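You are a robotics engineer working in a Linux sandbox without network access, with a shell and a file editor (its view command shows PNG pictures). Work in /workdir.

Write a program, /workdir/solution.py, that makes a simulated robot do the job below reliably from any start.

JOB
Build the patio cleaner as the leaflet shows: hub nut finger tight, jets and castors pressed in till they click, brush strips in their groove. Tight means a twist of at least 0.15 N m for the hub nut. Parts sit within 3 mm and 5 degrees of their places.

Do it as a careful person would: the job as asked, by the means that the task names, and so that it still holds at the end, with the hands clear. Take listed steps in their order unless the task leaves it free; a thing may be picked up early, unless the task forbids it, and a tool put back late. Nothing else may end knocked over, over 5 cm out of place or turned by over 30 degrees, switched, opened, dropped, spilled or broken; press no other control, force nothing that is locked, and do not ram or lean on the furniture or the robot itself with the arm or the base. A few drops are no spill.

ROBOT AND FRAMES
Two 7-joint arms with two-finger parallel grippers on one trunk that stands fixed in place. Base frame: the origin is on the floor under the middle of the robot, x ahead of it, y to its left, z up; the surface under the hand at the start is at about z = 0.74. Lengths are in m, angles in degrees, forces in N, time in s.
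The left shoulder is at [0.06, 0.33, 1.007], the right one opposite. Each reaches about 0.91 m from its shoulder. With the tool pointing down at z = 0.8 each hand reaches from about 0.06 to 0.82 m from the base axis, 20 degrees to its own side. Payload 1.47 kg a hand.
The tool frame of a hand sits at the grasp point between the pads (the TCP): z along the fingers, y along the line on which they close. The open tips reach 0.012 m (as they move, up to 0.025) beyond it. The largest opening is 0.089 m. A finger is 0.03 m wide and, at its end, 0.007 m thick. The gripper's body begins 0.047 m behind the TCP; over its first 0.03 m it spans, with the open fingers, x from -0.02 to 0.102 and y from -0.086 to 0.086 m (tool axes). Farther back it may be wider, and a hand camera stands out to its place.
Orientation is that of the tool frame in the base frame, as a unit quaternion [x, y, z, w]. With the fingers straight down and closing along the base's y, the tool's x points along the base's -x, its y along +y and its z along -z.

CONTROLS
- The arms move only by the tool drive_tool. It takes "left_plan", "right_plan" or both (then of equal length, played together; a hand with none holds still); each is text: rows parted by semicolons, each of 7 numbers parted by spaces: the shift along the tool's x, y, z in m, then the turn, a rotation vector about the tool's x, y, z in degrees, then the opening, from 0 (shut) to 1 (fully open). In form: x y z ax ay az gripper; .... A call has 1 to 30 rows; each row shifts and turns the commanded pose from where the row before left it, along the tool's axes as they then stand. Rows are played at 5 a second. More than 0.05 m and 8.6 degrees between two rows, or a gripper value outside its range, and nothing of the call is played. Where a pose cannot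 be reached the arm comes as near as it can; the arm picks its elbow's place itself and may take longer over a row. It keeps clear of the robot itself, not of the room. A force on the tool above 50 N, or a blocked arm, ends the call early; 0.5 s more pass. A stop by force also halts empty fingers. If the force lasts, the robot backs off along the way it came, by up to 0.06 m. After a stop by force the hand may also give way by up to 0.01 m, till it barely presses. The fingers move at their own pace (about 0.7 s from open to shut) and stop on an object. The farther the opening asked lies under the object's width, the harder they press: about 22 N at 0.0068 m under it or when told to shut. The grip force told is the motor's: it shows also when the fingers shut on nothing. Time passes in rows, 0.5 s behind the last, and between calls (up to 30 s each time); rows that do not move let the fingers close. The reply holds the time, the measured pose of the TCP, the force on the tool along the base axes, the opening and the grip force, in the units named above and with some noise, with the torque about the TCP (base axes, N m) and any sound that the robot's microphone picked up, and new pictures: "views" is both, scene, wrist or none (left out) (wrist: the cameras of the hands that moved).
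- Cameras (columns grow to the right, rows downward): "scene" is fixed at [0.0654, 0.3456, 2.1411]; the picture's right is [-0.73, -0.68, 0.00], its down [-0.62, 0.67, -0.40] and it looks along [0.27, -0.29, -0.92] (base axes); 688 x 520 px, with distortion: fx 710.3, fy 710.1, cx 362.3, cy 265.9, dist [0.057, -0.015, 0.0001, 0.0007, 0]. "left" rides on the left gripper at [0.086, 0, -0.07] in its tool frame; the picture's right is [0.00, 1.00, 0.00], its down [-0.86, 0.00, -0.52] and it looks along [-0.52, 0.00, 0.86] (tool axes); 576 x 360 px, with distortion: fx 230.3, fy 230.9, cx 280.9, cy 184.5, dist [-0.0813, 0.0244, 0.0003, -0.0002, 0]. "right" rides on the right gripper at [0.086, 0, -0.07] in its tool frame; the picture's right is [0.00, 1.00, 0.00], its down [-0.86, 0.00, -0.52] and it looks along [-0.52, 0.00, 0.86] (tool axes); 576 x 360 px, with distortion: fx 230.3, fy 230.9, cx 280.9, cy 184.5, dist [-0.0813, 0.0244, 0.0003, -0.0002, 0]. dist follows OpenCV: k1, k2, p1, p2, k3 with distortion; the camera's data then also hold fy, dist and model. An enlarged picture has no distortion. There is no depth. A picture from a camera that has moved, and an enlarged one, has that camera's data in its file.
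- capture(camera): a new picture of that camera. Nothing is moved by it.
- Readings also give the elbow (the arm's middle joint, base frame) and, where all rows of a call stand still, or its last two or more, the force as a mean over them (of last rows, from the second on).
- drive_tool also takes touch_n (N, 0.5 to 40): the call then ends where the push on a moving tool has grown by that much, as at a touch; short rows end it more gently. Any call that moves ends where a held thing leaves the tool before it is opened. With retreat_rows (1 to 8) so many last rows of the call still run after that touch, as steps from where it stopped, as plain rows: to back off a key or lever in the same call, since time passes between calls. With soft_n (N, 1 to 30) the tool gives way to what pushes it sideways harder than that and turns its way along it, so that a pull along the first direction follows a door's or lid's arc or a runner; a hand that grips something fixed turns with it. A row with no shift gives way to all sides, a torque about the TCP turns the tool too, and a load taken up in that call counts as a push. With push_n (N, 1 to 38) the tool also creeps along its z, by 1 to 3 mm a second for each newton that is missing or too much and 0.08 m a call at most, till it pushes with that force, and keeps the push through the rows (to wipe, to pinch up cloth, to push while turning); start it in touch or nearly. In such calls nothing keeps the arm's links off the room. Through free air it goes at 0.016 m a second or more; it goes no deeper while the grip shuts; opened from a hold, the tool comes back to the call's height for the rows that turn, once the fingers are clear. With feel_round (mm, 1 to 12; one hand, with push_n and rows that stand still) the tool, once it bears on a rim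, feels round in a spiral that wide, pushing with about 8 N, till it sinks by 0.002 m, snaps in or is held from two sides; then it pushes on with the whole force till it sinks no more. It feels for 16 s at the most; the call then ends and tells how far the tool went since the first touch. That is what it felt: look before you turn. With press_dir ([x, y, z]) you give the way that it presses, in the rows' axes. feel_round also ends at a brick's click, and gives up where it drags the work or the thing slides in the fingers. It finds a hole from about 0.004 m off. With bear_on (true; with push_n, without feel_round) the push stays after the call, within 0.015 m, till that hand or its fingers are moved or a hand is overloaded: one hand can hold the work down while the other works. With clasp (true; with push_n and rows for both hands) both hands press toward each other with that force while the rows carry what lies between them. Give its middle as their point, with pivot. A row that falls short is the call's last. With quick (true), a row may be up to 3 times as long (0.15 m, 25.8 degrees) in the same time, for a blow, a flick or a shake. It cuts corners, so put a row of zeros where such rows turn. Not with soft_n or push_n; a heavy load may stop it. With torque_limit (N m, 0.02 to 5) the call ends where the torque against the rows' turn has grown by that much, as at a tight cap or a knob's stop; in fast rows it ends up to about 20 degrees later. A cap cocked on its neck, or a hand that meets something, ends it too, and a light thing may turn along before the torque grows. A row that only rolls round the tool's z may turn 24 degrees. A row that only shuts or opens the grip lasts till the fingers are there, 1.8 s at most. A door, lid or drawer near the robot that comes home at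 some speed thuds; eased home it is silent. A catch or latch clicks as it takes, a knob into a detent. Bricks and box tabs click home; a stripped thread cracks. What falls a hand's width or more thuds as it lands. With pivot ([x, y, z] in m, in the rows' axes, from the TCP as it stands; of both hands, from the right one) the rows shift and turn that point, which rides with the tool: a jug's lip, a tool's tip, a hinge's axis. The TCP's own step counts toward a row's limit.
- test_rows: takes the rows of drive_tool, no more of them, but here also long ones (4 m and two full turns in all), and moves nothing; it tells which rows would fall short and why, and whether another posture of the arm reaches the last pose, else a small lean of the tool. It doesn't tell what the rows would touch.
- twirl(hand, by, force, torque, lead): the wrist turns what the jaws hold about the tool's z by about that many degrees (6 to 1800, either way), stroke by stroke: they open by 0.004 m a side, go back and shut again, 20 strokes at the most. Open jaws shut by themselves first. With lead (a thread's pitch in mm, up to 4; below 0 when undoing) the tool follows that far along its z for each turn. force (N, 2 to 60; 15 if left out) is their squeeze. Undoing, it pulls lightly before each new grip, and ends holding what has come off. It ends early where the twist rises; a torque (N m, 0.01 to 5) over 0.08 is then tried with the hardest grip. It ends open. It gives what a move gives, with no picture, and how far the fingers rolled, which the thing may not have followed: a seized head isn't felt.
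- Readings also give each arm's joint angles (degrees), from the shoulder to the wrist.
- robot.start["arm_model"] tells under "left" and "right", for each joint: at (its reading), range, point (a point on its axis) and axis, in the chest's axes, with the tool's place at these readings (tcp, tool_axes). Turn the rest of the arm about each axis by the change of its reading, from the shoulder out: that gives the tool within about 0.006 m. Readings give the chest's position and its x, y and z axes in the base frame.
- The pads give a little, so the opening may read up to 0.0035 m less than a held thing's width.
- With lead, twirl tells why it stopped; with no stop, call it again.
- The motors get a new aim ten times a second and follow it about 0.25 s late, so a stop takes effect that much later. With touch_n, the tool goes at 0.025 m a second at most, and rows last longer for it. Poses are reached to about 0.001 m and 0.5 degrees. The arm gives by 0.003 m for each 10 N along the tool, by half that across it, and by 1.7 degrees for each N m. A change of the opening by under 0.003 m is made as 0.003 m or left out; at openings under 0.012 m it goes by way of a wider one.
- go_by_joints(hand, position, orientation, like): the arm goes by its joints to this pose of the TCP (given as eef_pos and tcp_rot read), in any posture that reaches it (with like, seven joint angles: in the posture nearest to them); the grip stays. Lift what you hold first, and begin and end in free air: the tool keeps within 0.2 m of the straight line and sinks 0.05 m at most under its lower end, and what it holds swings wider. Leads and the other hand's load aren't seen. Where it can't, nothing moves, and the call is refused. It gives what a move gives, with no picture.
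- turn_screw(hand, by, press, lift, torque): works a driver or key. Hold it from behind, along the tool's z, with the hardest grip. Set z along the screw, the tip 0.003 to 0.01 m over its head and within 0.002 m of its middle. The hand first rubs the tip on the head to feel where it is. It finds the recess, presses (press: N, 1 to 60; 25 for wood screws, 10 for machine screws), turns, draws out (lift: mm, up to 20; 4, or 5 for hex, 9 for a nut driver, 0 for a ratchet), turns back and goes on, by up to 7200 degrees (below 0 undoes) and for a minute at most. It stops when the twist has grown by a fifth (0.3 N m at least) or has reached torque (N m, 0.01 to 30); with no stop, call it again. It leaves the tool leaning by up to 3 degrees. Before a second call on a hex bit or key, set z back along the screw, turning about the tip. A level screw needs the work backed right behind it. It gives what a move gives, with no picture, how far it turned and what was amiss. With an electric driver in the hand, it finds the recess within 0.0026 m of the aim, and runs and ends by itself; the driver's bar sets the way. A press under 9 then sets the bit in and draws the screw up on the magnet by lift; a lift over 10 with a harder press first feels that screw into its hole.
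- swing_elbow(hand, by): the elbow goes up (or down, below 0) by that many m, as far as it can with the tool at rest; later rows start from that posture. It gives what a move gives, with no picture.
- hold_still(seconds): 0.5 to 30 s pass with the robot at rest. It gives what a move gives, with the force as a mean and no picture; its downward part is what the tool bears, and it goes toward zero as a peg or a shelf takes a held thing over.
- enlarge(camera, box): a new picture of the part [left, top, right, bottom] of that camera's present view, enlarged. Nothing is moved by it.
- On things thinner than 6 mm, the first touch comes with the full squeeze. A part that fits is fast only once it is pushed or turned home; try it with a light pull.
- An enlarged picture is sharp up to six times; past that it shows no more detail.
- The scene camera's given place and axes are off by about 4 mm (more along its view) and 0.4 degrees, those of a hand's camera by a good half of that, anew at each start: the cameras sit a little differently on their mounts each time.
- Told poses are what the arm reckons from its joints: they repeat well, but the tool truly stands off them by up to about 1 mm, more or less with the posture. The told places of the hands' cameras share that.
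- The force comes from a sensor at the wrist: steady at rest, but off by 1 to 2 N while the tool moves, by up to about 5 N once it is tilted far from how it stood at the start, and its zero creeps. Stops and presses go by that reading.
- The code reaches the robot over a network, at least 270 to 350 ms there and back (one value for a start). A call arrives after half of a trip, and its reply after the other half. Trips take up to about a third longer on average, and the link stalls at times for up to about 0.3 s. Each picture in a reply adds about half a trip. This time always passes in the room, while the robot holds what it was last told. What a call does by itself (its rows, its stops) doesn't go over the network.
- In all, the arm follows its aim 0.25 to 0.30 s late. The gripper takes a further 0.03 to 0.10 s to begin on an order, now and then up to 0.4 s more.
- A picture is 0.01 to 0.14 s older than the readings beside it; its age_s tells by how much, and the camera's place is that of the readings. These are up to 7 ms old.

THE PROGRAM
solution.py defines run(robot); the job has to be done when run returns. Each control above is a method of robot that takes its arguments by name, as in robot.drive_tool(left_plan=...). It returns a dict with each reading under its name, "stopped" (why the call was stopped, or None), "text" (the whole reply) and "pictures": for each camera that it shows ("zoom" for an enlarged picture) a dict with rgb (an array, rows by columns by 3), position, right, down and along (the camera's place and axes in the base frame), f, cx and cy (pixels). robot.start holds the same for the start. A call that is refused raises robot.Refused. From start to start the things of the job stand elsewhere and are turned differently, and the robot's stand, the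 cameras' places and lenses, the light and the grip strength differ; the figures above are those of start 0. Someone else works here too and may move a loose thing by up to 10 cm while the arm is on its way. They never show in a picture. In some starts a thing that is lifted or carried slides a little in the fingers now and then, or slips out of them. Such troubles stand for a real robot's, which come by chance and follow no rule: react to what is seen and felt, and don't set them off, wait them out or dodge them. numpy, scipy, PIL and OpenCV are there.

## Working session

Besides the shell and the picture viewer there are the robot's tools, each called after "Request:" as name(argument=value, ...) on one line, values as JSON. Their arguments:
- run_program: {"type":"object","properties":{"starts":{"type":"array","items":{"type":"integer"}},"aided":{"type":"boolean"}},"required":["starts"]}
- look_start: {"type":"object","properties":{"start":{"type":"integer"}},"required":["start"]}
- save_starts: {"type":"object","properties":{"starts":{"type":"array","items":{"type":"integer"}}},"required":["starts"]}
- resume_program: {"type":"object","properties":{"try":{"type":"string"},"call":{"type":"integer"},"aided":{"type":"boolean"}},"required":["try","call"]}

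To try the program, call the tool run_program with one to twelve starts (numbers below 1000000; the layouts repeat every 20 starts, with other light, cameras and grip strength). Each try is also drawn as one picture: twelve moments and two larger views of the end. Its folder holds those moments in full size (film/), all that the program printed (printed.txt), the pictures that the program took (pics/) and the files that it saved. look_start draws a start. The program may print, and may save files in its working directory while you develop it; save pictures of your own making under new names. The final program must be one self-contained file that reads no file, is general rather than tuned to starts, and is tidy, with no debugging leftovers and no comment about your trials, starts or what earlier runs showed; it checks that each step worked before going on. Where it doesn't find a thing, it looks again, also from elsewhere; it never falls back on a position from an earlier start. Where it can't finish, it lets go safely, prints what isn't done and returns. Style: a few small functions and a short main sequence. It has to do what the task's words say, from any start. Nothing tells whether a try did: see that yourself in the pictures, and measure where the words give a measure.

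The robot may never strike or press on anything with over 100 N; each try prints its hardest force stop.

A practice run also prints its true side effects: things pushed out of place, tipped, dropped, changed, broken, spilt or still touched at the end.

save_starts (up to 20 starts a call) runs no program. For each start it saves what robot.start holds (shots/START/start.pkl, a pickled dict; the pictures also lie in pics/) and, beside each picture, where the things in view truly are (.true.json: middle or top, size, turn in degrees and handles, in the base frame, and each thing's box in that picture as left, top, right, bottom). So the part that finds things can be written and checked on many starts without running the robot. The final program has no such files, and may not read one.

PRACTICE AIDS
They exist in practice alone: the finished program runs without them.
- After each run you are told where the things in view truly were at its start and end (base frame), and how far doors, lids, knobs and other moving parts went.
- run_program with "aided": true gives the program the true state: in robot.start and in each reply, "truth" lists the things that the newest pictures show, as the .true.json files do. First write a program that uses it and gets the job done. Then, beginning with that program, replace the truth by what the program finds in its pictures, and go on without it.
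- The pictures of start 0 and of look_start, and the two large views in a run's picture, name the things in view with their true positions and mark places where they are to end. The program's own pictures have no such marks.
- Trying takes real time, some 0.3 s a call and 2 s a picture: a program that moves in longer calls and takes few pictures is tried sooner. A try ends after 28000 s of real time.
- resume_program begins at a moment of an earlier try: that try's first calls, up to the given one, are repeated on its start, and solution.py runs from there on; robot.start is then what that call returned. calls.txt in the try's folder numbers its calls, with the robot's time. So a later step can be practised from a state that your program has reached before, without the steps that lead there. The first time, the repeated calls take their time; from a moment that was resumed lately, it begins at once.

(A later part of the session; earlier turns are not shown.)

```bash
cd /workdir && cat src/c_sight.py src/d_world.py
```

```text
# ---------------------------------------------------------------- fitting shapes to pictures

MOUNT = frame(origin=(85.7, 0, -69.9)) @ turn('y', -31.15) @ turn('z', 90)
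TRIALS = np.random.default_rng(0).normal(size=(100, 6)).repeat(2, 0) * np.tile([[1], [-1]], (100, 1))


def ramp(values, low, high):
    return np.clip((values - low) / (high - low), 0, 1)


class Picture:
    """An enlarged picture of a hand's camera, with the poses of that camera and of the tool."""

    def __init__(self, data, mount=MOUNT, grey=None):
        axes = Rotation.from_matrix(np.array([data['right'], data['down'], data['along']]).T).as_matrix()
        self.tool = frame(axes, 1000 * np.array(data['position'])) @ inverse(MOUNT)
        self.camera = self.tool @ mount
        self.eye = self.camera[:3, 3]
        self.focal, self.centre = data['f'], np.array([data['cx'], data['cy']])
        sharp, soft = (cv2.GaussianBlur(data['rgb'].astype(np.float32), (0, 0), blur) + 12 for blur in (1, 5))
        self.slope = [cv2.Sobel(sharp, -1, dx, 1 - dx) / 8 / soft for dx in (1, 0)]
        self.log = np.log(sharp)
        red, light, blue = np.moveaxis(self.log - (np.log(140) if grey is None else grey), -1, 0).astype(np.float32)
        red, blue = red - light, blue - light
        plain = ramp(red, -0.22, -0.1) * ramp(red, 0.4, 0.25) * ramp(blue, -0.35, -0.2) * ramp(blue, 0.2, 0.1)
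        self.density = self.focal / (self.eye[2] - BOARD)
        lighter = light - cv2.blur(light, (int(50 * self.density),) * 2)
        glare = ramp(sharp[..., :2].min(-1), 250, 262)
        self.colours = {'red': ramp(red, 0.3, 0.55), 'teal': ramp(red, -0.15, -0.3), 'dark': -light,
                        'blue': ramp(blue, 0.12, 0.25) * ramp(red, -0.4, -0.28),
                        'brass': np.maximum(ramp(blue, -0.25, -0.42), 0.7 * glare),
                        'black': plain * ramp(light, -0.45, -0.8),
                        'grey': plain * ramp(np.minimum(lighter, light + 0.6), -0.05, -0.2),
                        'white': plain * ramp(lighter, 0.08, 0.25)}

    def from_tool(self):
        """The same picture with the tool's frame in place of the base's."""
        other = copy.copy(self)
        other.camera = inverse(self.tool) @ self.camera
        other.eye = other.camera[:3, 3]
        return other

    def project(self, points, camera=None):
        local = apply(inverse(self.camera if camera is None else camera), points)
        return self.focal / local[..., 2:] * local[..., :2] + self.centre

    def onto(self, pixels, height):
        """Where the rays through these pixels reach a height."""
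        rays = (np.asarray(pixels) - self.centre) / self.focal @ self.camera[:3, :2].T + self.camera[:3, 2]
        return self.eye + rays * (height - self.eye[2]) / rays[..., 2:]

    def shows(self, points):
        pixels = self.project(points)
        return np.all((pixels > 2) & (pixels < np.array(self.log.shape[1::-1]) - 3), -1)

    def read(self, image, points):
        """The values of an image of this picture's size at rows of points in the room."""
        return cv2.remap(image, self.project(points).astype(np.float32), None, cv2.INTER_LINEAR)

    def blot(self, points, names):
        """Clears these colours where the points of a known thing cover the picture."""
        pixels = self.project(points[self.shows(points)]).round().astype(int)
        covered = np.zeros(self.log.shape[:2], np.uint8)
        covered[pixels[:, 1], pixels[:, 0]] = 1
        covered = cv2.dilate(covered, np.ones((int(4 * self.density) | 1,) * 2))
        for name in names:
            self.colours[name][covered > 0] = 0

    def contrast(self, pixels, normals):
        """How clear an edge (0 to 1) runs across each normal at its row of pixels."""
        across, down = (cv2.remap(slope, pixels.astype(np.float32), None, cv2.INTER_LINEAR) for slope in self.slope)
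        nx, ny = normals[:, 0, None, None], normals[:, 1, None, None]
        strength = np.maximum(length(across * nx + down * ny) - 0.7 * length(across * ny - down * nx), 0)
        return strength / (strength + 0.04)


def probe_edges(picture, shape, pose, offsets):
    """For each edge point: how a change of pose shifts it sideways, and the contrast at sideways offsets."""
    points, directions = shape.edges(apply(inverse(pose), picture.eye))
    points, directions = apply(pose, points), directions @ pose[:3, :3].T
    inside = picture.shows(points)
    if not inside.any():
        return np.zeros((1, 6)), np.zeros((1, len(offsets)))
    points, directions, pixels = points[inside], directions[inside], picture.project(points[inside])
    across = unit(np.cross(directions, points - picture.eye))
    normals = unit(picture.project(points + 0.1 * directions) - pixels)[:, ::-1] * [1, -1]
    strides = normals * ((picture.project(points + across) - pixels) * normals).sum(1, keepdims=True)
    return (np.c_[across, np.radians(np.cross(points - pose[:3, 3], across))],
            picture.contrast(pixels[:, None] + strides[:, None] * offsets[:, None], normals))


def probe_all(pictures, shape, pose, offsets):
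    return map(np.vstack, zip(*[probe_edges(picture, shape, pose, offsets) for picture in pictures]))


def snap(pictures, shape, pose, span):
    """The pose, shifted by up to the span each way to where most edges agree."""
    slopes, clear = probe_all(pictures, shape, pose, np.linspace(-2, 2, 97) * span)
    steps = np.mgrid[-24:25:4, -24:25:4, -24:25:4].reshape(3, -1).T
    columns = np.rint(48 + steps @ slopes[:, :3].T).astype(int)
    agreement = ndimage.maximum_filter1d(clear, 3, 1)[np.arange(len(clear)), columns].mean(1)
    return shift(*steps[np.argmax(agreement - 0.001 * length(steps))] * span / 24) @ pose


def fit(pictures, shape, guess, doubt, span=0, reaches=(1.5, 1.5, 0.8, 0.5, 0.4)):
    """Moves a pose till the shape's edges lie on the pictures' edges; gives it and how clear those are.

    The doubt about the guess is (mm, degrees), or six such figures for the base's axes.
    """
    pose = snap(pictures, shape, guess, span) if span else guess
    stiffness = 1 / np.repeat(doubt, 6 // len(doubt)) ** 2
    for reach in reaches:
        offsets = np.linspace(-2, 2, 33) * reach
        slopes, clear = probe_all(pictures, shape, pose, offsets)
        clear *= (clear == ndimage.maximum_filter1d(clear, 3, 1)) * np.exp(-0.5 * (offsets / reach) ** 2)
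        gaps, clear, noise, step = offsets[clear.argmax(1)], clear.max(1), 0.1 + 0.3 * reach, np.zeros(6)
        for tolerance in (4 * noise, 2 * noise, noise, noise):
            weights = clear / (1 + ((gaps - slopes @ step) / tolerance) ** 2) * 60 * len(pictures) / len(gaps) / noise ** 2
            step = np.linalg.solve(slopes.T * weights @ slopes + np.diag(stiffness),
                                   slopes.T @ (weights * gaps) - stiffness * difference(guess, pose))
        pose = stepped(pose, step)
    return pose, shape.gain * clear.mean()


def colour_match(picture, shape, pose, steps, stride=1):
    """For each step from a pose: how much painted face shows its colour, and how much is in view."""
    eye = apply(inverse(pose), picture.eye - steps[:, :3].mean(0))
    match, area, turns = np.zeros(len(steps)), np.full(len(steps), 1e-9), np.radians(steps[:, 3:])
    for colour, points, normals in shape.paints:
        seen = np.flatnonzero(((eye - points) * normals).sum(1) > 0)[::stride]
        seen = seen[shape.seen(points[seen], eye)]
        if len(seen):
            arms, normals, toward = (v[seen] @ pose[:3, :3].T for v in (points, normals, unit(eye - points)))
            weights = np.maximum((normals * toward).sum(1) + turns @ np.cross(normals, toward).T, 0)
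            swings = (turns @ np.cross(np.eye(3)[:, None], arms).reshape(3, -1)).reshape(len(steps), -1, 3)
            moved = pose[:3, 3] + steps[:, None, :3] + arms + swings
            match += (weights * picture.read(picture.colours[colour], moved)).sum(1)
            area += weights.sum(1)
    return match, area


def settle(pictures, shape, guess, doubt):
    """Moves a pose by trial till the shape's paint covers most of its colours in the pictures."""
    pose, doubt = guess, np.repeat(doubt, 6 // len(doubt))
    for size in (1, 0.8, 0.6, 0.4, 0.3, 0.2):
        steps = TRIALS * doubt * size
        match, area = np.sum([colour_match(picture, shape, pose, steps) for picture in pictures], 0)
        gain = (match - 0.45 * area) / area.mean() - 0.01 * (((difference(guess, pose) + steps) / doubt) ** 2).sum(1)
        pose = stepped(pose, steps[np.argsort(gain)[-12:]].mean(0))
    return pose


def judge(pictures, shape, guess, doubt, **options):
    """Like fit, but rated by both edges and colours."""
    pose, clear = fit(pictures, shape, guess, doubt, **options)
    match, area = np.sum([colour_match(p, shape, pose, np.zeros((1, 6))) for p in pictures], 0)
    return pose, clear * ramp(match[0] / area[0], -0.2, 0.75)


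def best_of(results):
    return max(results, key=lambda result: result[1], default=(None, 0))


# ---------------------------------------------------------------- the workplace

def block(low, high, pitch):
    """Points on the top and the walls of a box."""
    axes = [np.linspace(a, b, 2 + int((b - a) / pitch)) for a, b in zip(low, high)]
    points = np.array(list(itertools.product(*axes)))
    return points[np.any(points == high, 1) | np.any(points[:, :2] == low[:2], 1)]


LYING = {'jet': 93, 'castor': 90}


def stances(kind):
    """The ways a part can rest on a level surface, each with a well-coloured spot of it over the origin."""
    if kind == 'strip':
        spot, turns = (0, 0, 15), [(yaw, roll) for yaw in range(0, 360, 10) for roll in (0, 90, -90)]
    elif kind == 'bar':
        spot, turns = (83, 0, 15), [(yaw, 0) for yaw in range(0, 360, 3)]
    elif kind in ('jet', 'castor'):
        spot, turns = (0, 0, 8), [(0, 0), (0, 180)] + [(yaw, roll) for yaw in range(0, 360, 24) for roll in (LYING[kind], 125)]
    else:
        spot, turns = (0, 0, 5), [(0, 0)] + [(yaw, 35) for yaw in range(0, 360, 45)]
    poses = [turn('z', yaw) @ turn('x', roll) @ shift(*np.negative(spot)) for yaw, roll in turns]
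    return [shift(0, 0, -apply(pose, SHAPES[kind].cloud)[:, 2].min()) @ pose for pose in poses]


STANCES = {kind: stances(kind) for kind in ('jet', 'strip', 'castor', 'bar', 'bearing', 'nut', 'sleeve')}
COUNTS = {'bearing': 1, 'sleeve': 1, 'bar': 1, 'nut': 1, 'jet': 2, 'castor': 4, 'strip': 4}
TRIES = dict(jet=5,strip=4,castor=16,bar=2,bearing=4,nut=2,sleeve=2)
FIXTURES = np.vstack([block((60, -339, 8), (96, -147, 17), 3), block((-16, -277, 8), (19, -188, 12), 3),
                      block((72, -620, 0), (400, -402, 85), 4.5)])
LEAFLET = apply(turn('y', -63), block((0, -210, -1), (297, 210, 0), 4.5))
DECK_BODY = np.vstack([Piece(None, [(6, 91, 95), (30, 103, 119), (41.5, 103, 119)]).skin(3)[0],
                       Piece(None, [(6, 0, 20), (14, 0, 20), (14.1, 0, 6), (58, 0, 5)]).skin(3)[0],
                       *[apply(lug, block((-17, -12, 26), (11, 12, 41.5), 3)) for lug in LUGS]])


class Part:
    def __init__(self, kind, pose, quality=1.0):
        self.kind, self.shape, self.pose, self.quality = kind, SHAPES[kind], pose, quality

    @property
    def place(self):
        return self.pose[:3, 3]

    @property
    def cloud(self):
        return apply(self.pose, self.shape.cloud)

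    def overlaps(self, other):
        return np.mean(cKDTree(other.cloud).query(self.cloud[::3], distance_upper_bound=5)[0] < 4) > 0.3


class World:
    """What is known about the table: the board, the deck, the leaflet, the loose and the built-in parts."""

    def __init__(self, deck, leaflet):
        self.board, self.deck, self.leaflet, self.loose, self.built = deck, deck, leaflet, [], []
        self.phantoms = []
        self.floor = self.ground(np.moveaxis(np.mgrid[:1100, -800:800, :1], 0, -1)[:, :, 0]).astype(np.float32)

    def ground(self, points):
        x, y, _ = np.moveaxis(apply(inverse(self.board), points), -1, 0)
        in_deck = length(np.asarray(points)[..., :2] - self.deck[:2, 3]) < 95
        return np.where(in_deck, BOARD + 6, np.where((np.abs(x + 20) < 155) & (np.abs(y) < 360), BOARD, TABLE))

    def rested(self, part):
        """The pose nearest to a part's own in which it lies level on the ground."""
        axis, middle = part.pose[:3, 2], part.cloud.mean(0)
        tilt = min((0, LYING.get(part.kind, 90), 180), key=lambda tilt: abs(tilt - angle_between(axis, UP)))
        level = rotation(unit(swing(UP, axis)) * (tilt - angle_between(axis, UP)))
        pose = about(middle, level) @ part.pose
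        return raised(pose, self.ground(middle) - apply(pose, part.shape.cloud)[:, 2].min())

    def is_open(self, points):
        """Whether points are over the table and not behind the leaflet or in the bin."""
        x, y, _ = apply(inverse(self.board), points).T
        behind, beside, _ = apply(inverse(self.leaflet), points).T
        return (x > -215) & (np.abs(y) < 560) & ((x < 72) | (y > -402)) & ((behind < 0) | (np.abs(beside) > 210))

    def fixed_points(self):
        return np.vstack([apply(self.board, FIXTURES), apply(self.leaflet, LEAFLET), apply(self.deck, DECK_BODY),
                          *[apply(self.deck, part.cloud) for part in self.built]])

    def obstacles(self, without=None):
        return np.vstack([self.fixed_points(), *[part.cloud for part in self.loose if part is not without]])

    def add(self, parts):
        """Notes loose parts; of those that claim the same room, or are too many, the clearest stay."""
        known, self.loose = self.loose, []
        parts = [part for part in parts if not any(other.kind == part.kind and other.overlaps(part) for other in self.phantoms)]
        for part in sorted(known + parts, key=lambda part: -part.quality):
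            if (sum(other.kind == part.kind for other in self.loose + self.built) < COUNTS[part.kind]
                    and not any(part.overlaps(other) or other.overlaps(part) for other in self.loose)):
                self.loose.append(part)


def spin_fit(pictures, shape, guess, yaws):
    """Fits a level thing that may have been turned by about one of these angles."""
    pose, _ = best_of(fit(pictures, shape, guess @ turn('z', yaw), (2, 2, 1, 0.1, 0.1, 2), reaches=(2, 1)) for yaw in yaws)
    return fit(pictures, shape, pose, (2, 2, 1, 0.1, 0.1, 2))


def find_deck(picture, yaw=0):
    """The deck, which shows as a plain disc on the teal board, and how clear it is."""
    places = np.moveaxis(np.mgrid[250:800:4, -320:320:4, BOARD + 25:BOARD + 26], 0, -1)[:, :, 0]
    radius = np.hypot(*np.mgrid[-160:161:4, -160:161:4])
    around, within = (radius > 125) & (radius < 160), radius < 105
    teal = picture.read(picture.log[..., 1] - picture.log[..., 0], places)
    x, y, _ = places.reshape(-1, 3)[cv2.filter2D(teal, -1, around / around.sum() - within / within.sum()).argmax()]
    guess, _ = fit([picture], DECK, shift(x, y, BOARD), (8, 8, 3, 0.1, 0.1, 1), span=12)
    pose, clear = spin_fit([picture], DECK, guess @ turn('z', yaw), range(-42, 45, 3))
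    return shift(*pose[:2, 3], BOARD) @ turn('z', azimuth(pose[:3, 0])), clear


def find_leaflet(picture, deck):
    """The middle of the leaflet's foot, found from the two dark drawings in its lowest row."""
    disc, halo = (np.vstack([face(0, 1, 0).circle(r, 0, 7)[0] for r in radii]) for radii in ((12, 24), (42,)))
    marks = [apply(turn('y', -63), np.vstack([mark + (50, side, 0) for side in (100, -101)])) for mark in (disc, halo)]
    feet = np.mgrid[140:320:3, -140:140:4, 0:1].reshape(3, -1).T + (*deck[:2, 3], TABLE)
    results = []
    for yaw in range(-18, 19, 2):
        inner, outer = (feet[:, None] + apply(turn('z', yaw), mark) for mark in marks)
        dark = [picture.read(picture.colours['dark'], points).mean(1) for points in (inner, outer)]
        contrast = (dark[0] - dark[1]) * picture.shows(outer).all(1)
        results.append((shift(*feet[contrast.argmax()]) @ turn('z', yaw), contrast.max()))
    return best_of(results)


def calibrate(pictures, deck):
    """The camera's true place on the hand, the deck's pose and the colour of its floor, from several views."""
    poses = [fit([picture], DECK, deck, (6, 1), span=9)[0] for picture in pictures]
    marks, floor = DECK.cloud[::len(DECK.cloud) // 12], DECK.pieces[0].skin(10)[0][None]
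    doubt = np.array([3, 3, 3, 0.4, 0.4, 0.4, 50, 50, 0.3, 0.05, 0.05, 20])

    def misses(x):
        pixels = [picture.project(apply(deck @ nudge(x[6:]), marks), picture.tool @ MOUNT @ nudge(x[:6]))
                  - picture.project(apply(pose, marks)) for picture, pose in zip(pictures, poses)]
        return np.r_[np.ravel(pixels) / 2, x / doubt]

    solved = least_squares(misses, np.zeros(12))
    grey = np.median([picture.read(picture.log, apply(pose, floor))[0] for picture, pose in zip(pictures, poses)], (0, 1))
    return MOUNT @ nudge(solved.x[:6]), grey, deck @ nudge(solved.x[6:]), np.abs(solved.fun).mean()


def likely_places(picture, world, kind):
    """Places on the table, a few mm apart, where the picture has the main colour of a kind of part."""
    pitch = round(4 * picture.density)
    nearby = cv2.blur(picture.colours[SHAPES[kind].paints[0][0]], (3 * pitch, 3 * pitch))[::pitch, ::pitch]
    places = picture.onto(pitch * np.argwhere(nearby > 0.1)[:, ::-1], BOARD + 10)
    places[:, 2] = world.ground(places)
    return places[world.is_open(places)]


def slid(kind, pose):
    """The pose, and for a strip the others along its arc, which look much alike."""
    return [pose @ about((0, -111, 0), turn('z', angle)) for angle in ((0, -3, 3, -6, 6, -9, 9) if kind == 'strip' else (0,))]


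def refine(pictures, world, kind, guess):
    """The part that fits best near a guess; it lies level on the ground unless the pictures speak against that."""
    shape = SHAPES[kind]
    guess, _ = best_of(judge(pictures, shape, pose, (2, 3), reaches=(2, 1)) for pose in slid(kind, guess))
    free = Part(kind, *judge(pictures, shape, guess, (2, 6), span=3))
    level = Part(kind, *judge(pictures, shape, world.rested(free), (2, 2, 0.3, 0.2, 0.2, 6), span=3))
    return level if level.quality > 0.92 * free.quality else free


def find_parts(pictures, world, kinds):
    """The loose parts of these kinds that all the pictures show."""
    found = []
    for picture in pictures:
        picture.blot(world.fixed_points(), ('brass', 'white', 'grey'))
        for part in world.built:
            picture.blot(apply(world.deck, part.cloud), picture.colours)
    for kind in kinds:
        shape, poses, places = SHAPES[kind], STANCES[kind], likely_places(pictures[0], world, kind)
        steps, stride = np.c_[places, 0 * places], 1 + len(shape.paints[0][1]) // 100
        if not len(places):
            continue
        match = np.array([np.divide(*np.sum([colour_match(p, shape, pose, steps, stride) for p in pictures], 0)) for pose in poses])
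        for _ in range(8):
            if match.max() < 0.45:
                break
            near = length(places - places[match.max(0).argmax()]) < 14
            local = match * near
            guesses = [shift(*places[local[i].argmax()]) @ poses[i] for i in np.argsort(-local.max(1))[:TRIES[kind]]
                       if local[i].max() > 0.7 * local.max()]
            if kind == 'strip' or len(pictures) > 1:
                guesses = [settle(pictures, shape, guess, (4, 6)) for guess in guesses]
            pose, _ = best_of(judge(pictures, shape, guess, (3, 8), reaches=(2, 1.5, 0.8)) for guess in guesses)
            part = refine(pictures, world, kind, pose)
            if part.quality > 0.25:
                found.append(part)
            if part.quality > 0.35:
                for picture in pictures:
                    picture.blot(part.cloud, picture.colours)
                near |= length(places[:, None, :2] - part.cloud[::9, :2]).min(1) < 14
            match[:, near] = 0
    return found
```

```bash
cd /workdir && cat src/e_hand.py src/f_plan.py
```

```text
# ---------------------------------------------------------------- the hands

FULL_OPENING = 89
NOTHING = np.zeros((0, 3))


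def downward(yaw):
    """The tool pointing down, with its camera toward this azimuth."""
    return turn('z', yaw) @ turn('x', 180)


def lean(pose):
    return swing(-UP, pose[:3, 2])


def heading(pose):
    """The yaw that a tool would have if it were set upright by the shortest way."""
    return np.degrees(np.arctan2(pose[..., 1, 0] + pose[..., 0, 1], pose[..., 0, 0] - pose[..., 1, 1]))


def fingertips(width):
    """How far the fingers reach beyond the TCP at an opening."""
    return np.sqrt(55 ** 2 - (width / 2 - 9) ** 2) - 30


class Hand:
    """One arm with its gripper and camera. The aim is the pose that it was last told to take."""

    def __init__(self, robot, side):
        self.robot, self.side, self.sign = robot, side, 1 if side == 'left' else -1
        self.shoulder = np.array([60, 330 * self.sign, 1007])
        self.rest = shift(250, 550 * self.sign, 1000) @ downward(50 * self.sign)
        self.lens = robot.start['pictures'][side]
        self.mount, self.grey, self.load, self.clicked = MOUNT, None, NOTHING, False
        self.note(robot.start)
        self.aim, self.opening = self.pose, self.width

    def note(self, reply):
        self.reply, self.width = reply, 1000 * reply[self.side + '_grip_width']
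        self.clicked |= 'heard: snap' in reply['text'] or 'heard: click' in reply['text']
        self.pose = frame(Rotation.from_quat(reply[self.side + '_tcp_rot']).as_matrix(),
                          1000 * np.array(reply[self.side + '_eef_pos']))

    def effort(self, poses):
        """How awkward poses are for the arm; infinite where they are out of reach."""
        axis, arm = poses[..., :3, 2], poses[..., :3, 3] - self.shoulder
        stretch = length(arm - 246.8 * axis - 76 * unit(np.cross(axis, np.cross(arm, axis))))
        roll, slant = np.abs(wrap(heading(poses) - azimuth(arm))), angle_between(axis, -UP)
        effort = (slant / 25) ** 2 + slant / 30 + (roll / 90) ** 2 + np.maximum(np.abs(stretch - 395) - 195, 0) / 10
        return np.where((stretch > 635) | (roll > 140) | (slant > 73), np.inf, effort)

    def route(self, goals, stride=45, angle=8):
        """Poses in small steps from the aim through the goals, rolling the way that the wrist has room for."""
        poses = [self.aim]
        yaw = azimuth(self.aim[:3, 3] - self.shoulder) + self.sign * self.reply[self.side + '_joint angles'][6]
        for goal in goals:
            start, bearing = poses[-1], azimuth(goal[:3, 3] - self.shoulder)
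            yaw += wrap(heading(start) - yaw)
            roll = wrap(heading(goal) - yaw)
            if abs(roll) > 20:
                roll = bearing + wrap(heading(goal) - bearing) - yaw
            a, b = (np.r_[pose[:3, 3], lean(pose)] for pose in (start, goal))
            count = int(max(length((b - a)[:3]) / stride, np.hypot(length((b - a)[3:]), roll) / angle)) + 1
            poses += [nudge(a + share * (b - a)) @ downward(yaw + share * roll) for share in np.linspace(0, 1, count + 1)[1:]]
            yaw += roll
        return poses[1:]

    def plan(self, poses):
        steps = [difference(np.eye(4), inverse(a) @ b) for a, b in zip([self.aim, *poses], poses)]
        rows = [(*step[:3] / 1000, *step[3:], self.opening / FULL_OPENING) for step in steps]
        return {self.side + '_plan': '; '.join(' '.join(f'{value:.5f}' for value in row) for row in rows)}

    def can_reach(self, *goals):
        poses = self.route(goals, 600, 45)
        return len(poses) <= 30 and 'fall short' not in self.robot.test_rows(**self.plan(poses))['text']

    def drive(self, poses, **options):
        """Goes through the poses; tells whether it got to the last."""
        for first in range(0, len(poses), 30):
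            self.note(self.robot.drive_tool(**self.plan(poses[first:first + 30]), **options))
            self.aim = poses[first:first + 30][-1]
            if self.reply['stopped'] or 'push_n' in options or 'out of reach' in self.reply['text']:
                self.aim = self.pose
                return False
        return True

    def move(self, *goals, stride=45, **options):
        return self.drive(self.route(goals, stride), **options)

    def catch_up(self):
        """Waits till the arm has caught up with its aim."""
        for _ in range(4):
            if length(difference(self.aim, self.pose)) < 2 or not self.drive([self.aim] * 2):
                break

    def call(self, control, **arguments):
        self.note(control(hand=self.side, **arguments))
        self.aim = self.pose

    def grip(self, opening):
        self.opening = min(opening, FULL_OPENING)
        self.drive([self.aim])

    def push(self, force, seconds, **options):
        """Presses down, aimed a little inward because the arm gives outward under the load."""
        way = -UP - 0.2 * unit((self.aim[:3, 3] - self.shoulder) * (1, 1, 0))
        self.drive([self.aim] * round(5 * seconds), push_n=force, press_dir=list(unit(way) @ self.aim[:3, :3]), **options)

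    def picture(self, points):
        """An enlarged picture of the room that these points span."""
        local = apply(inverse(self.aim @ self.mount), points)
        lens, size = self.lens, np.array(self.lens['rgb'].shape[1::-1])
        matrix = np.array([[lens['f'], 0, lens['cx']], [0, lens['fy'], lens['cy']], [0, 0, 1]])
        rays = np.c_[np.clip(local[:, :2] / np.maximum(local[:, 2:], 1), -1.4, 1.4), np.ones(len(local))]
        pixels = cv2.projectPoints(rays, np.zeros(3), np.zeros(3), matrix, np.array(lens['dist']))[0][:, 0]
        half = size / 2 * np.clip(np.max(np.ptp(pixels, axis=0) / size), 1 / 5, 1)
        middle = np.clip((pixels.min(0) + pixels.max(0)) / 2, half, size - half)
        reply = self.robot.enlarge(camera=self.side, box=[round(v) for v in np.r_[middle - half, middle + half]])
        picture = Picture(reply['pictures']['zoom'], self.mount, self.grey)
        self.aim = picture.tool
        return picture


# ---------------------------------------------------------------- room for the hand

def hull(low, high, pitch):
    return np.vstack([block(low, high, pitch), -block(np.negative(high), np.negative(low), pitch)])


def gripper_skin(opening, width):
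    """Points on the gripper, and on the room that its fingers sweep as they shut to a width."""
    tip, inner, outer = fingertips(width), width / 2, opening / 2
    half = np.vstack([hull((-15, inner, tip - 15), (15, outer + 7, tip), 4), hull((-15, inner, tip - 42), (15, outer + 13, tip - 15), 9),
                      hull((-26, 4, -80), (26, outer + 45, tip - 42), 12), hull((-58, 6, -150), (44, 51, -72), 18),
                      hull((38, 5, -112), (118, 24, -52), 12), hull((-72, 14, -330), (72, 72, -145), 36)])
    half = np.unique(half.round(2), axis=0)
    return np.vstack([half, half * (1, -1, 1)])


class Room:
    """The heights of everything on the table, grown sideways by several margins."""
    COSTS = {1: np.inf, 2: 5, 4: 1.5, 8: 0.5}

    def __init__(self, world, without=None):
        points, heights = world.obstacles(without), world.floor.copy()
        np.maximum.at(heights.ravel(), self.cells(points), points[:, 2].astype(np.float32))
        heights = cv2.morphologyEx(heights, cv2.MORPH_CLOSE, np.ones((5, 5)))
        self.heights = [cv2.dilate(heights, cv2.getStructuringElement(cv2.MORPH_ELLIPSE, (2 * margin + 1,) * 2)).ravel()
                        for margin in self.COSTS]

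    @staticmethod
    def cells(points):
        return np.rint(points[..., 0]).clip(0, 1099).astype(int) * 1600 + np.rint(points[..., 1] + 800).clip(0, 1599).astype(int)

    def tightness(self, poses, skin, lift=1.3):
        """A cost for each pose that grows as the skin nears things sideways; infinite where it meets them."""
        points = np.einsum('nij,mj->nmi', poses[:, :3, :3], skin, optimize=True) + poses[:, None, :3, 3]
        cells, lowest = self.cells(points), points[..., 2] - lift
        return np.sum([np.where((heights[cells] > lowest).any(1), cost, 0)
                       for heights, cost in zip(self.heights, self.COSTS.values())], 0)


def travel(hand, world, goal):
    """Goes up, across and down to a pose, no higher than it has to, and comes to rest there."""
    room, skin = Room(world), np.vstack([gripper_skin(hand.width, hand.width), hand.load])
    for height in range(860, 1100, 20):
        ways = [raised(pose, max(height - pose[2, 3], 0)) for pose in (hand.aim, goal)]
        across = hand.route(ways, 20)[len(hand.route(ways[:1], 20)) - 1:]
        if not room.tightness(np.array(across), skin, 12).any():
            break
    arrived = hand.drive(hand.route([*ways, goal]) + [goal] * 2)
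    if hand.reply[hand.side + '_elbow'][2] < 1.15 and not hand.reply['stopped']:
        hand.note(hand.robot.swing_elbow(hand=hand.side, by=0.3))
    hand.catch_up()
    return arrived


def view_pose(target, offset, yaw):
    """The tool's pose that has its camera at an offset from the target, and the target clear of the fingers."""
    sight = apply(downward(yaw) @ turn('y', -18), UP)
    return shift(*target + offset) @ rotation(swing(sight, -offset)) @ downward(yaw) @ shift(*-MOUNT[:3, 3])


def look(hand, world, subjects, offsets, yaws=range(-135, 136, 45)):
    """For each subject (some points), pictures from these offsets, or from as near as the arm and the room allow."""
    target = (subjects[0].min(0) + subjects[0].max(0)) / 2
    outward = unit((target - hand.shoulder) * (1, 1, 0))
    pulls = np.repeat([0, -60, 60, 120, 180, 260], len(yaws))
    poses = np.array([[view_pose(target, offset - pull * outward, yaw) for offset in offsets] for pull, yaw in zip(pulls, itertools.cycle(yaws))])
    room, skin = Room(world), np.vstack([gripper_skin(hand.width, hand.width), hand.load])
    costs = np.abs(pulls) / 15 + sum(hand.effort(views) + 3 * room.tightness(views, skin, 20) for views in poses.swapaxes(0, 1))
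    pictures = []
    for pose in poses[costs.argmin()]:
        travel(hand, world, pose)
        pictures.append([hand.picture(points) for points in subjects])
    return list(zip(*pictures))


# ---------------------------------------------------------------- ways to hold a part

GRIPPED = {'bearing': (5, 32), 'sleeve': (5, 22.2), 'bar': (7, 29.2), 'nut': (6, 28.2),
           'jet': (7, 17.8), 'castor': (11, 25.6), 'strip': (21, 7.6)}
Grasp = collections.namedtuple('Grasp', 'pose width opening')


def pinches(part):
    """Kinds of grip, the best first: the width, and frames in the part whose y axis the fingers close along."""
    height, width = GRIPPED[part.kind]
    up, (bottom, top) = part.pose[2, :3], np.percentile(part.shape.cloud[:, 2], (0, 100))
    endwise = top - bottom, [shift(0, 0, (top + bottom) / 2) @ turn('x', roll) for roll in (90, -90)]
    if part.kind in ('bar', 'strip'):
        arcs = (0, -10, 10, -20, 20) if part.kind == 'strip' else (0,)
        across = [about((0, -111, 0), turn('z', arc)) @ shift(0, 0, height) @ turn('z', yaw) for arc in arcs for yaw in (0, 180)]
        return [endwise if abs(up[1]) > abs(up[2]) else (width, across)]
    spins = [turn('z', azimuth(up) + yaw) for yaw in range(0, 360, 15)]
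    stem = [(9.5, [shift(0, 0, bottom + 4) @ spin for spin in spins])] if part.kind in LYING else []
    return [(width, [shift(0, 0, height) @ spin for spin in spins]), endwise, *stem]


def grasp_poses(part, width, frames):
    """Tool poses that pinch the part at these frames, and a cost for each that grows with the risk of a slip."""
    steepest = 30 if part.kind in ('bar', 'strip') or part.pose[2, 2] > 0.95 else 70
    pads = list(itertools.product((0, -5, 5, -10, 10), (8, 5.5, 3)))
    offsets = np.array([shift(side, 0, depth - fingertips(width)) for side, depth in pads])
    poses, costs = [], []
    for pinch in frames:
        _, across, _, middle = (part.pose @ pinch)[:3].T
        if abs(across[2]) < 0.3:
            along = unit(across * across[2] - UP)
            for slant in range(-steepest, steepest + 1, 10):
                poses.extend(frame(np.c_[np.cross(across, along), across, along], middle) @ turn('y', slant) @ offsets)
                costs.extend(abs(pinch[0, 3]) / 20 + 4 * abs(across[2]) + (side / 8) ** 2 + (8 - depth) / 4 for side, depth in pads)
    return np.reshape(poses, (-1, 4, 4)), np.array(costs)


def transfers(hand, room, part, targets, extra=None):
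    """Ways for a hand to take a part to one of the targets, the easiest first: the grasp and the target."""
    for (width, frames), play in itertools.product(pinches(part)[:1 if extra is None else 3], (10, 6.5, 3.5)):
        poses, costs = grasp_poses(part, width, frames)
        skin, costs = gripper_skin(width + play, width), costs + hand.effort(poses)
        for chunk in np.array_split(np.flatnonzero(costs < np.inf), 10):
            costs[chunk] += room.tightness(poses[chunk], skin)
        best = np.argsort(costs)[:min(300, np.sum(costs < np.inf))]
        ends = targets[None] @ (inverse(part.pose) @ poses[best])[:, None]
        totals = (costs[best, None] + hand.effort(ends) + (0 if extra is None else extra)).ravel()
        order = np.argsort(totals)[:min(8000, np.sum(totals < np.inf))]
        for first in range(0, len(order), 400):
            chunk = order[first:first + 400]
            totals[chunk] += room.tightness(ends.reshape(-1, 4, 4)[chunk], gripper_skin(width + 8, width))
            for index in sorted(chunk[totals[chunk] < np.inf], key=lambda index: totals[index]):
                yield Grasp(poses[best[index // len(targets)]], width, width + play), targets[index % len(targets)]


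def lay_downs(world, part):
    """Free, level places to put a part down for a new grip, and a cost for each."""
    spots = apply(world.board, np.mgrid[-150:111:37, -450:451:45, :1].reshape(3, -1).T)
    middle = part.cloud.mean(0)
    radius = length(part.cloud - middle).max()
    gaps = cKDTree(world.obstacles(part)[:, :2]).query(spots[:, :2])[0] - radius
    level = np.ptp([world.ground(spots + corner) for corner in around(0, radius + 5, radius + 5)], axis=0) == 0
    costs = np.maximum(60 - gaps, 0) / 10 + length(spots - (middle + world.deck[:3, 3]) / 2) / 120 + np.where(level & (gaps > 12), 0, 99)
    spots[:, 2] = world.ground(spots)
    resting = [(0, world.rested(part))]
    if part.kind in ('bar', 'strip') and abs(part.pose[2, 2]) < 0.7:
        resting = [(abs(tilt) / 8 + drop / 2, raised(turn('x', tilt), drop)) for tilt in (-35, -25, 25, 35) for drop in (0, 4, 8, 12)]
    targets, extra = [], []
    for cost, pose in resting:
        cloud = apply(pose, part.shape.cloud)
        pose = shift(*-cloud.mean(0)[:2], 0.5 + (pose[2, 3] if len(resting) > 1 else 0) - cloud[:, 2].min()) @ pose
        for index, yaw in itertools.product(np.argsort(costs)[:10], range(0, 360, 30)):
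            targets.append(shift(*spots[index]) @ turn('z', yaw) @ pose)
            extra.append(cost + costs[index])
    return np.array(targets), np.array(extra)
```

```bash
cd /workdir && cat src/g_job.py
```

```text
# ---------------------------------------------------------------- looking around

STEREO = np.array([(0, 75, 200), (0, -75, 200)])


def park(hand):
    if length(hand.aim[:3, 3] - hand.rest[:3, 3]) > 20:
        hand.move(raised(hand.aim, max(0, 960 - hand.aim[2, 3])), hand.rest)
        hand.call(hand.robot.swing_elbow, by=0.3)


def find_workplace(hand):
    """Finds the deck and the leaflet, from one place after another; None if they don't show."""
    for x, y in ((520, 0), (480, 80), (560, -80)):
        target = np.array([x, y, BOARD])
        hand.move(view_pose(target, np.array([-40, 60, 450]), -20))
        deck, clear = find_deck(hand.picture(around(target, 170, 240)))
        if clear > 0.3:
            target = deck[:3, 3] + (240, 0, 70)
            hand.move(view_pose(target, np.array([-270, 60 + y, 340]), -10))
            leaflet, contrast = find_leaflet(hand.picture(around(target, 110, 290, 60)), deck)
            if contrast > 0.25:
                return World(deck, leaflet)


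def take_turn(hand, world):
    """Parks the other hand; on a hand's first turn, its camera is calibrated on the deck."""
    park(hand.other)
    if hand.grey is None:
        bearing, deck = azimuth(world.deck[:3, 3] - hand.shoulder), around(world.deck[:3, 3] + 40 * UP, 100, 100)
        pictures = [look(hand, world, [deck], [apply(turn('z', bearing + roll), (out, 0, 250))], [bearing + roll])[0][0]
                    for roll, out in ((-100, 80), (0, -30), (100, 80))]
        hand.mount, hand.grey, world.deck, _ = calibrate(pictures, world.deck)


def nearest_first(hands, place):
    return sorted(hands, key=lambda hand: length(place - hand.shoulder) + 100 * (hand.side == 'left'))


def scan(hands, world, places, sideways=0):
    """Looks for the missing kinds of parts on a patch of the table round each place."""
    for place in places:
        hand = nearest_first(hands, place)[0]
        take_turn(hand, world)
        offset = (world.deck[:3, 3] - place) * (0.25, 0.1, 0) + (0, sideways, 330)
        pictures, = look(hand, world, [around(place, 110, 185)], [offset], [0])
        world.add(find_parts(pictures, world, [kind for kind in STANCES if free_seats(world, kind) or kind == 'jet']))


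def survey(hands, world, sideways=0):
    world.loose, world.phantoms = [], []
    patches = [(x, y, 0) for y, way in ((300, 1), (0, -1), (-300, 1)) for x in (-120, 50, 220)[::way]]
    scan(hands, world, apply(world.board, patches), sideways)


def search_round(hands, world, place):
    scan(hands, world, [(place[0] + step, place[1], BOARD) * np.ones(3) for step in (60, -60)])


def room_of(points, margin):
    return np.vstack([points[::7] + corner for corner in around(0, margin, margin)])


def inspect(hand, world, part):
    """The part as two close views show it; None if it isn't there."""
    pictures, = look(hand, world, [room_of(part.cloud, 12)], STEREO)
    found = [refine(pictures, world, part.kind, part.pose)]
    found += find_parts(pictures, world, [part.kind])
    found = [other for other in found if length(other.cloud.mean(0) - part.cloud.mean(0)) < 25 and other.quality > 0.38]
    return max(found, key=lambda other: other.quality, default=None)


def deck_room(world):
    return apply(world.deck, np.vstack([DECK.cloud[::40], around(58 * UP, 6, 6)]))


def follow_deck(world, pictures, yaws=(0,)):
    """Brings the poses of the deck and of the bar on it up to date; tells whether the deck was where expected."""
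    guess, _ = fit(pictures, DECK, world.deck, (3, 3, 1, 0.1, 0.1, 1), span=4)
    pose, clear = spin_fit(pictures, DECK, guess, yaws)
    if clear < 0.3:
        return False
    world.deck = shift(*pose[:3, 3]) @ turn('z', azimuth(pose[:3, 0]))
    world.deck[2, 3] = np.clip(pose[2, 3], BOARD - 1.5, BOARD + 1.5)
    for bar in world.built:
        if bar.kind == 'bar':
            pose, _ = spin_fit(pictures, bar.shape, world.deck @ bar.pose, yaws)
            spin = turn('z', azimuth(pose[:3, 0]) - azimuth((world.deck @ bar.pose)[:3, 0]))
            for part in world.built:
                if part.kind in ('bar', 'jet'):
                    part.pose = spin @ part.pose
    return True


def refind_deck(hand, world):
    for height in (260, 330, 420):
        pictures, = look(hand, world, [around(world.deck[:3, 3], height / 2, height / 2)], [np.array([-30, 0, height])])
        if follow_deck(world, pictures, range(-24, 25, 3)):
            return True
        pose, clear = find_deck(pictures[0], azimuth(world.deck[:3, 0]))
        if clear > 0.3:
            world.deck = pose
    return False


# ---------------------------------------------------------------- where the parts go

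SEATS = {'bearing': [shift(0, 0, 10)], 'sleeve': [shift(0, 0, 20.2)], 'bar': [shift(0, 0, 30.4) @ turn('z', 90)],
         'nut': [shift(0, 0, 47.2)], 'castor': [lug @ shift(0, 0, 42) for lug in LUGS],
         'strip': [turn('z', angle) @ shift(0, 111, 34) for angle in range(0, 360, 90)]}
# How far over its seat a part meets the deck, and how far over it the part is let go.
ENTRY = {'bearing': (48, 5), 'sleeve': (38, 2), 'bar': (28, 2), 'nut': (11, 8.8), 'jet': (10.3, 4.5), 'castor': (14.5, 4), 'strip': (7.3, 0)}


def free_seats(world, kind):
    """The poses, in the deck's frame, that still lack a part of this kind."""
    seats = SEATS.get(kind) or [bar.pose @ socket for bar in world.built if bar.kind == 'bar' for socket in SOCKETS]
    return [seat for seat in seats if not any(part.kind == kind and length(part.place - seat[:3, 3]) < 60 for part in world.built)]


def release_poses(world, kind):
    spins = range(0, 360, {'strip': 360, 'bar': 180}.get(kind, 15))
    return np.array([raised(world.deck @ seat @ turn('z', spin), ENTRY[kind][1]) for seat in free_seats(world, kind) for spin in spins])


def choose_transfer(hands, world, part):
    """A hand and a grasp that take the part to a seat, or else to a place from which it can be taken there."""
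    room, seats = Room(world, part), release_poses(world, part.kind)
    spots, extra = lay_downs(world, part)
    verdicts = {}

    def leads_on(target):
        key = target.tobytes()
        if key not in verdicts and len(verdicts) < 12:
            laid = Part(part.kind, world.rested(Part(part.kind, target)))
            verdicts[key] = any(next(transfers(hand, room, laid, seats), None) for hand in hands)
        return verdicts.get(key, True)

    for direct in (True, False):
        for hand in nearest_first(hands, part.place):
            ways = transfers(hand, room, part, *((seats,) if direct else (spots, extra)))
            ways = (way for way in ways if direct or leads_on(way[1]))
            for grasp, target in itertools.islice(ways, 0, 160, 8):
                take_turn(hand, world)
                start, end = grasp.pose, target @ inverse(part.pose) @ grasp.pose
                if hand.can_reach(raised(start, 90), start, raised(start, 90), raised(end, 60), end):
                    return hand, grasp, None if direct else target
    return None, None, None


# ---------------------------------------------------------------- handling

def holding(hand, width):
    return abs(hand.width - width) < 3.5


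def let_go(hand, world):
    """Opens the fingers a little and draws them out."""
    hand.grip(hand.width + 8)
    hand.load = NOTHING
    hand.move(raised(hand.aim, 15), stride=8)
    hand.move(raised(hand.aim, 40))


def pick(hand, world, part, grasp):
    """Takes the part; gives its pose in the tool's frame, or None."""
    held = inverse(grasp.pose) @ part.pose
    hand.grip(grasp.width + 14)
    travel(hand, world, raised(grasp.pose, 45))
    pictures = [hand.picture(room_of(part.cloud, 6))]
    pose, clear = fit(pictures, part.shape, part.pose, (1, 1, 0.4, 0.5, 0.5, 2), span=2)
    if clear < 0.3:
        return None
    goal = pose @ inverse(held)
    hand.grip(grasp.opening)
    hand.move(raised(goal, 28))
    if not hand.move(goal, stride=4, touch_n=4) and hand.aim[2, 3] > goal[2, 3] + 2:
        hand.move(raised(hand.aim, 50))
        return None
    hand.grip(0)
    held, hand.load = inverse(hand.aim) @ pose, apply(held, part.shape.cloud[::5])
    if not holding(hand, grasp.width):
        let_go(hand, world)
        return None
    hand.move(raised(hand.aim, 12), stride=6)
    return held


def measure_held(hand, kind, guess):
    """The pose of the held part in the tool's frame, and how clear it is."""
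    shape, pivot = SHAPES[kind], np.array([0, 0, fingertips(hand.width) - 6])
    pictures = [hand.picture(apply(hand.aim, room_of(apply(guess, shape.cloud), 6))).from_tool()]
    doubt, span = (2, 0.3, 2, 1.5, 4, 2), 0 if kind in ('strip', 'bar') else 3
    results = [fit(pictures, shape, about(pivot, turn('y', angle)) @ pose, doubt, span) + (angle,)
               for angle in (0, -5, 5, -10, 10, -15, 15) for pose in slid(kind, guess)[:3]]
    pose, clear, _ = max(results, key=lambda result: result[1] - 0.001 * abs(result[2]))
    return fit(pictures, shape, pose, doubt, reaches=(0.8, 0.5, 0.4))


def line_up(hand, world, kind, held):
    """Brings the held part over a free seat; gives the tool's pose for letting it go, or None."""
    width, rise, measured = hand.width, ENTRY[kind][0] - ENTRY[kind][1] + 15, False
    for _ in range(6):
        ends = release_poses(world, kind) @ inverse(held)
        costs = hand.effort(ends) + np.minimum(Room(world).tightness(ends, gripper_skin(width + 8, width)), 20)
        changes = np.array([length(difference(hand.aim, raised(end, rise))) for end in ends])
        best = np.argmin(costs + measured * np.minimum(changes, 30) / 5)
        if measured and changes[best] < 10:
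            return ends[best], held
        travel(hand, world, raised(ends[best], rise))
        if not holding(hand, width):
            break
        held, clear = measure_held(hand, kind, held)
        hand.load = apply(held, SHAPES[kind].cloud[::5])
        steep = apply(hand.aim, MOUNT[:3, 3])[2] > BOARD + 110
        measured = not steep or follow_deck(world, [hand.picture(deck_room(world))])
        if not measured:
            refind_deck(hand, world)
    return None, held


def lower_in(hand, kind, end):
    """Lowers the held part onto its seat, feeling for the way in if it catches; tells whether it got there."""
    depth = ENTRY[kind][0] - ENTRY[kind][1]
    hand.drive(hand.route([raised(end, depth + 4)]) + [raised(end, depth + 4)])
    hand.move(raised(end, -2 * (kind in ('nut', 'strip'))), stride=2, touch_n=4 if kind == 'nut' else 6)
    if hand.aim[2, 3] > end[2, 3] + 2 and hand.width > 3:
        hand.push(8, 1, feel_round=3)
    return hand.aim[2, 3] < end[2, 3] + 2


def upright_over(hand, world, point, opening, slants=(0,)):
    """The easiest pose of the tool with its fingertips on a point."""
    outward = azimuth(point - hand.shoulder)
    poses = np.array([shift(*point) @ turn('z', outward) @ turn('y', -slant) @ downward(roll) @ shift(0, 0, -fingertips(opening))
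                      for slant in slants for roll in range(-90, 91, 30)])
    return poses[np.argmin(hand.effort(poses))]


def screw_down(hand, world):
    """Runs the nut down the spindle; tells whether it came tight."""
    width = GRIPPED['nut'][1]
    hand.grip(width + 10)
    hand.load = NOTHING
    hand.move(upright_over(hand, world, apply(world.deck @ SEATS['nut'][0], (ENTRY['nut'][1] + 4.5) * UP), width), stride=4)
    hand.grip(0)
    for _ in range(5 * holding(hand, width)):
        hand.call(hand.robot.twirl, by=720, force=15, torque=0.25, lead=1.5)
        if hand.reply['stopped']:
            break
    tight = 'torque asked for' in str(hand.reply['stopped'])
    hand.grip(width + 14)
    hand.move(raised(hand.aim, 50))
    return tight


def press_home(hand, world, top):
    """Presses with the shut fingertips on the top of a part, harder and harder till it clicks."""
    hand.grip(0)
    pose = upright_over(hand, world, top, 0, (0, 10, 20))
    travel(hand, world, raised(pose, 12))
    hand.move(pose, stride=3, touch_n=3)
    for force in (14, 19, 24, 30, 36):
        if not hand.clicked and hand.aim[2, 3] > pose[2, 3] - 9:
            hand.push(force, 1.4)
    hand.move(raised(hand.aim, 30))
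    return hand.clicked


def nearest_seat(world, kind, place):
    return min(free_seats(world, kind), key=lambda seat: length(seat[:3, 3] - place))


def look_at_seat(hand, world, kind, seat):
    """The seat as it lies now, and the part as it shows there."""
    shape = SHAPES[kind]
    hand.grip(FULL_OPENING)
    for _ in range(3):
        expected = world.deck @ seat
        close, wide = look(hand, world, [room_of(apply(expected, shape.cloud), 14), deck_room(world)], STEREO)
        followed = follow_deck(world, wide, range(-24, 25, 3))
        if not followed:
            refind_deck(hand, world)
        seat = nearest_seat(world, kind, seat[:3, 3])
        pose = world.deck @ seat
        if followed and length(pose[:3, 3] - expected[:3, 3]) < 12:
            break
    guesses = [pose @ turn('z', yaw) for yaw in range(-30, 31, 3)] if kind == 'bar' else [pose, raised(pose, 4)]
    return seat, Part(kind, *best_of(fit(close, shape, guess, (2, 3), span=2) for guess in guesses))


def sits_right(part, pose):
    offset = part.place - pose[:3, 3]
    return (part.quality > 0.35 and length(offset[:2]) < 4 and abs(offset[2]) < 2.2
            and angle_between(part.pose[:3, 2], UP) < (2 if part.kind == 'strip' else 4.5))


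def fasten(hand, world, kind, held):
    """Puts the held part on a seat, makes it fast and checks it."""
    hand.clicked = False
    for _ in range(3):
        end, held = line_up(hand, world, kind, held)
        if end is None:
            return False
        if lower_in(hand, kind, end):
            break
        hand.move(raised(hand.aim, 15))
    place = apply(hand.aim, held[:3, 3])
    seat = nearest_seat(world, kind, apply(inverse(world.deck), place))
    if kind == 'nut':
        fast = screw_down(hand, world)
    else:
        let_go(hand, world)
        fast = kind not in LYING
    for _ in range(3):
        if kind in LYING and not fast:
            fast = press_home(hand, world, np.r_[place[:2], (world.deck @ seat)[2, 3] + SHAPES[kind].cloud[:, 2].max()])
        seat, part = look_at_seat(hand, world, kind, seat)
        if fast or part.quality < 0.35:
            break
        place = part.place
    if sits_right(part, world.deck @ seat):
        world.built.append(Part(kind, inverse(world.deck) @ part.pose if kind == 'bar' else seat))
        return True
    world.add([part] * int(part.quality > 0.35))
    return False


def lay_down(hand, world, kind, held, target):
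    width = hand.width
    travel(hand, world, raised(target @ inverse(held), 30))
    if not holding(hand, width):
        return False
    end = target @ inverse(measure_held(hand, kind, held)[0])
    hand.move(raised(end, 8))
    hand.move(end, stride=3, touch_n=3)
    hand.grip(width + 8)
    hand.move(hand.aim @ shift(0, 0, -20), stride=5)
    hand.load = NOTHING
    hand.move(raised(hand.aim, 40))
    world.add([Part(kind, world.rested(Part(kind, target)))])
    return True


def install(hands, world, kind):
    """Builds in one more part of this kind; tells whether that worked."""
    for attempt in range(10):
        known = [part for part in world.loose if part.kind == kind]
        if not known:
            survey(hands, world, (70, -70)[attempt % 2])
            continue
        sighted = known[0]
        hand = nearest_first(hands, sighted.place)[0]
        take_turn(hand, world)
        hand.grip(FULL_OPENING)
        part = inspect(hand, world, sighted)
        world.loose.remove(sighted)
        if part is None:
            world.phantoms.append(sighted)
            search_round(hands, world, sighted.place)
            continue
        hand, grasp, spot = choose_transfer(hands, world, part)
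        if hand is None:
            part.quality = 0.2
            world.add([part])
            continue
        held = pick(hand, world, part, grasp)
        if held is not None and spot is not None and lay_down(hand, world, kind, held, spot):
            continue
        if held is not None and spot is None and fasten(hand, world, kind, held):
            return True
        hand.load = NOTHING
        place = hand.aim[:3, 3]
        hand.grip(FULL_OPENING)
        search_round(hands, world, place)
    return False


def run(robot):
    left, right = hands = Hand(robot, 'left'), Hand(robot, 'right')
    left.other, right.other = right, left
    park(right)
    park(left)
    world = find_workplace(left)
    survey(hands, world)
    for kind, count in COUNTS.items():
        for _ in range(count):
            if not install(hands, world, kind):
                print('Not done:', kind)
    park(left)
    park(right)
```

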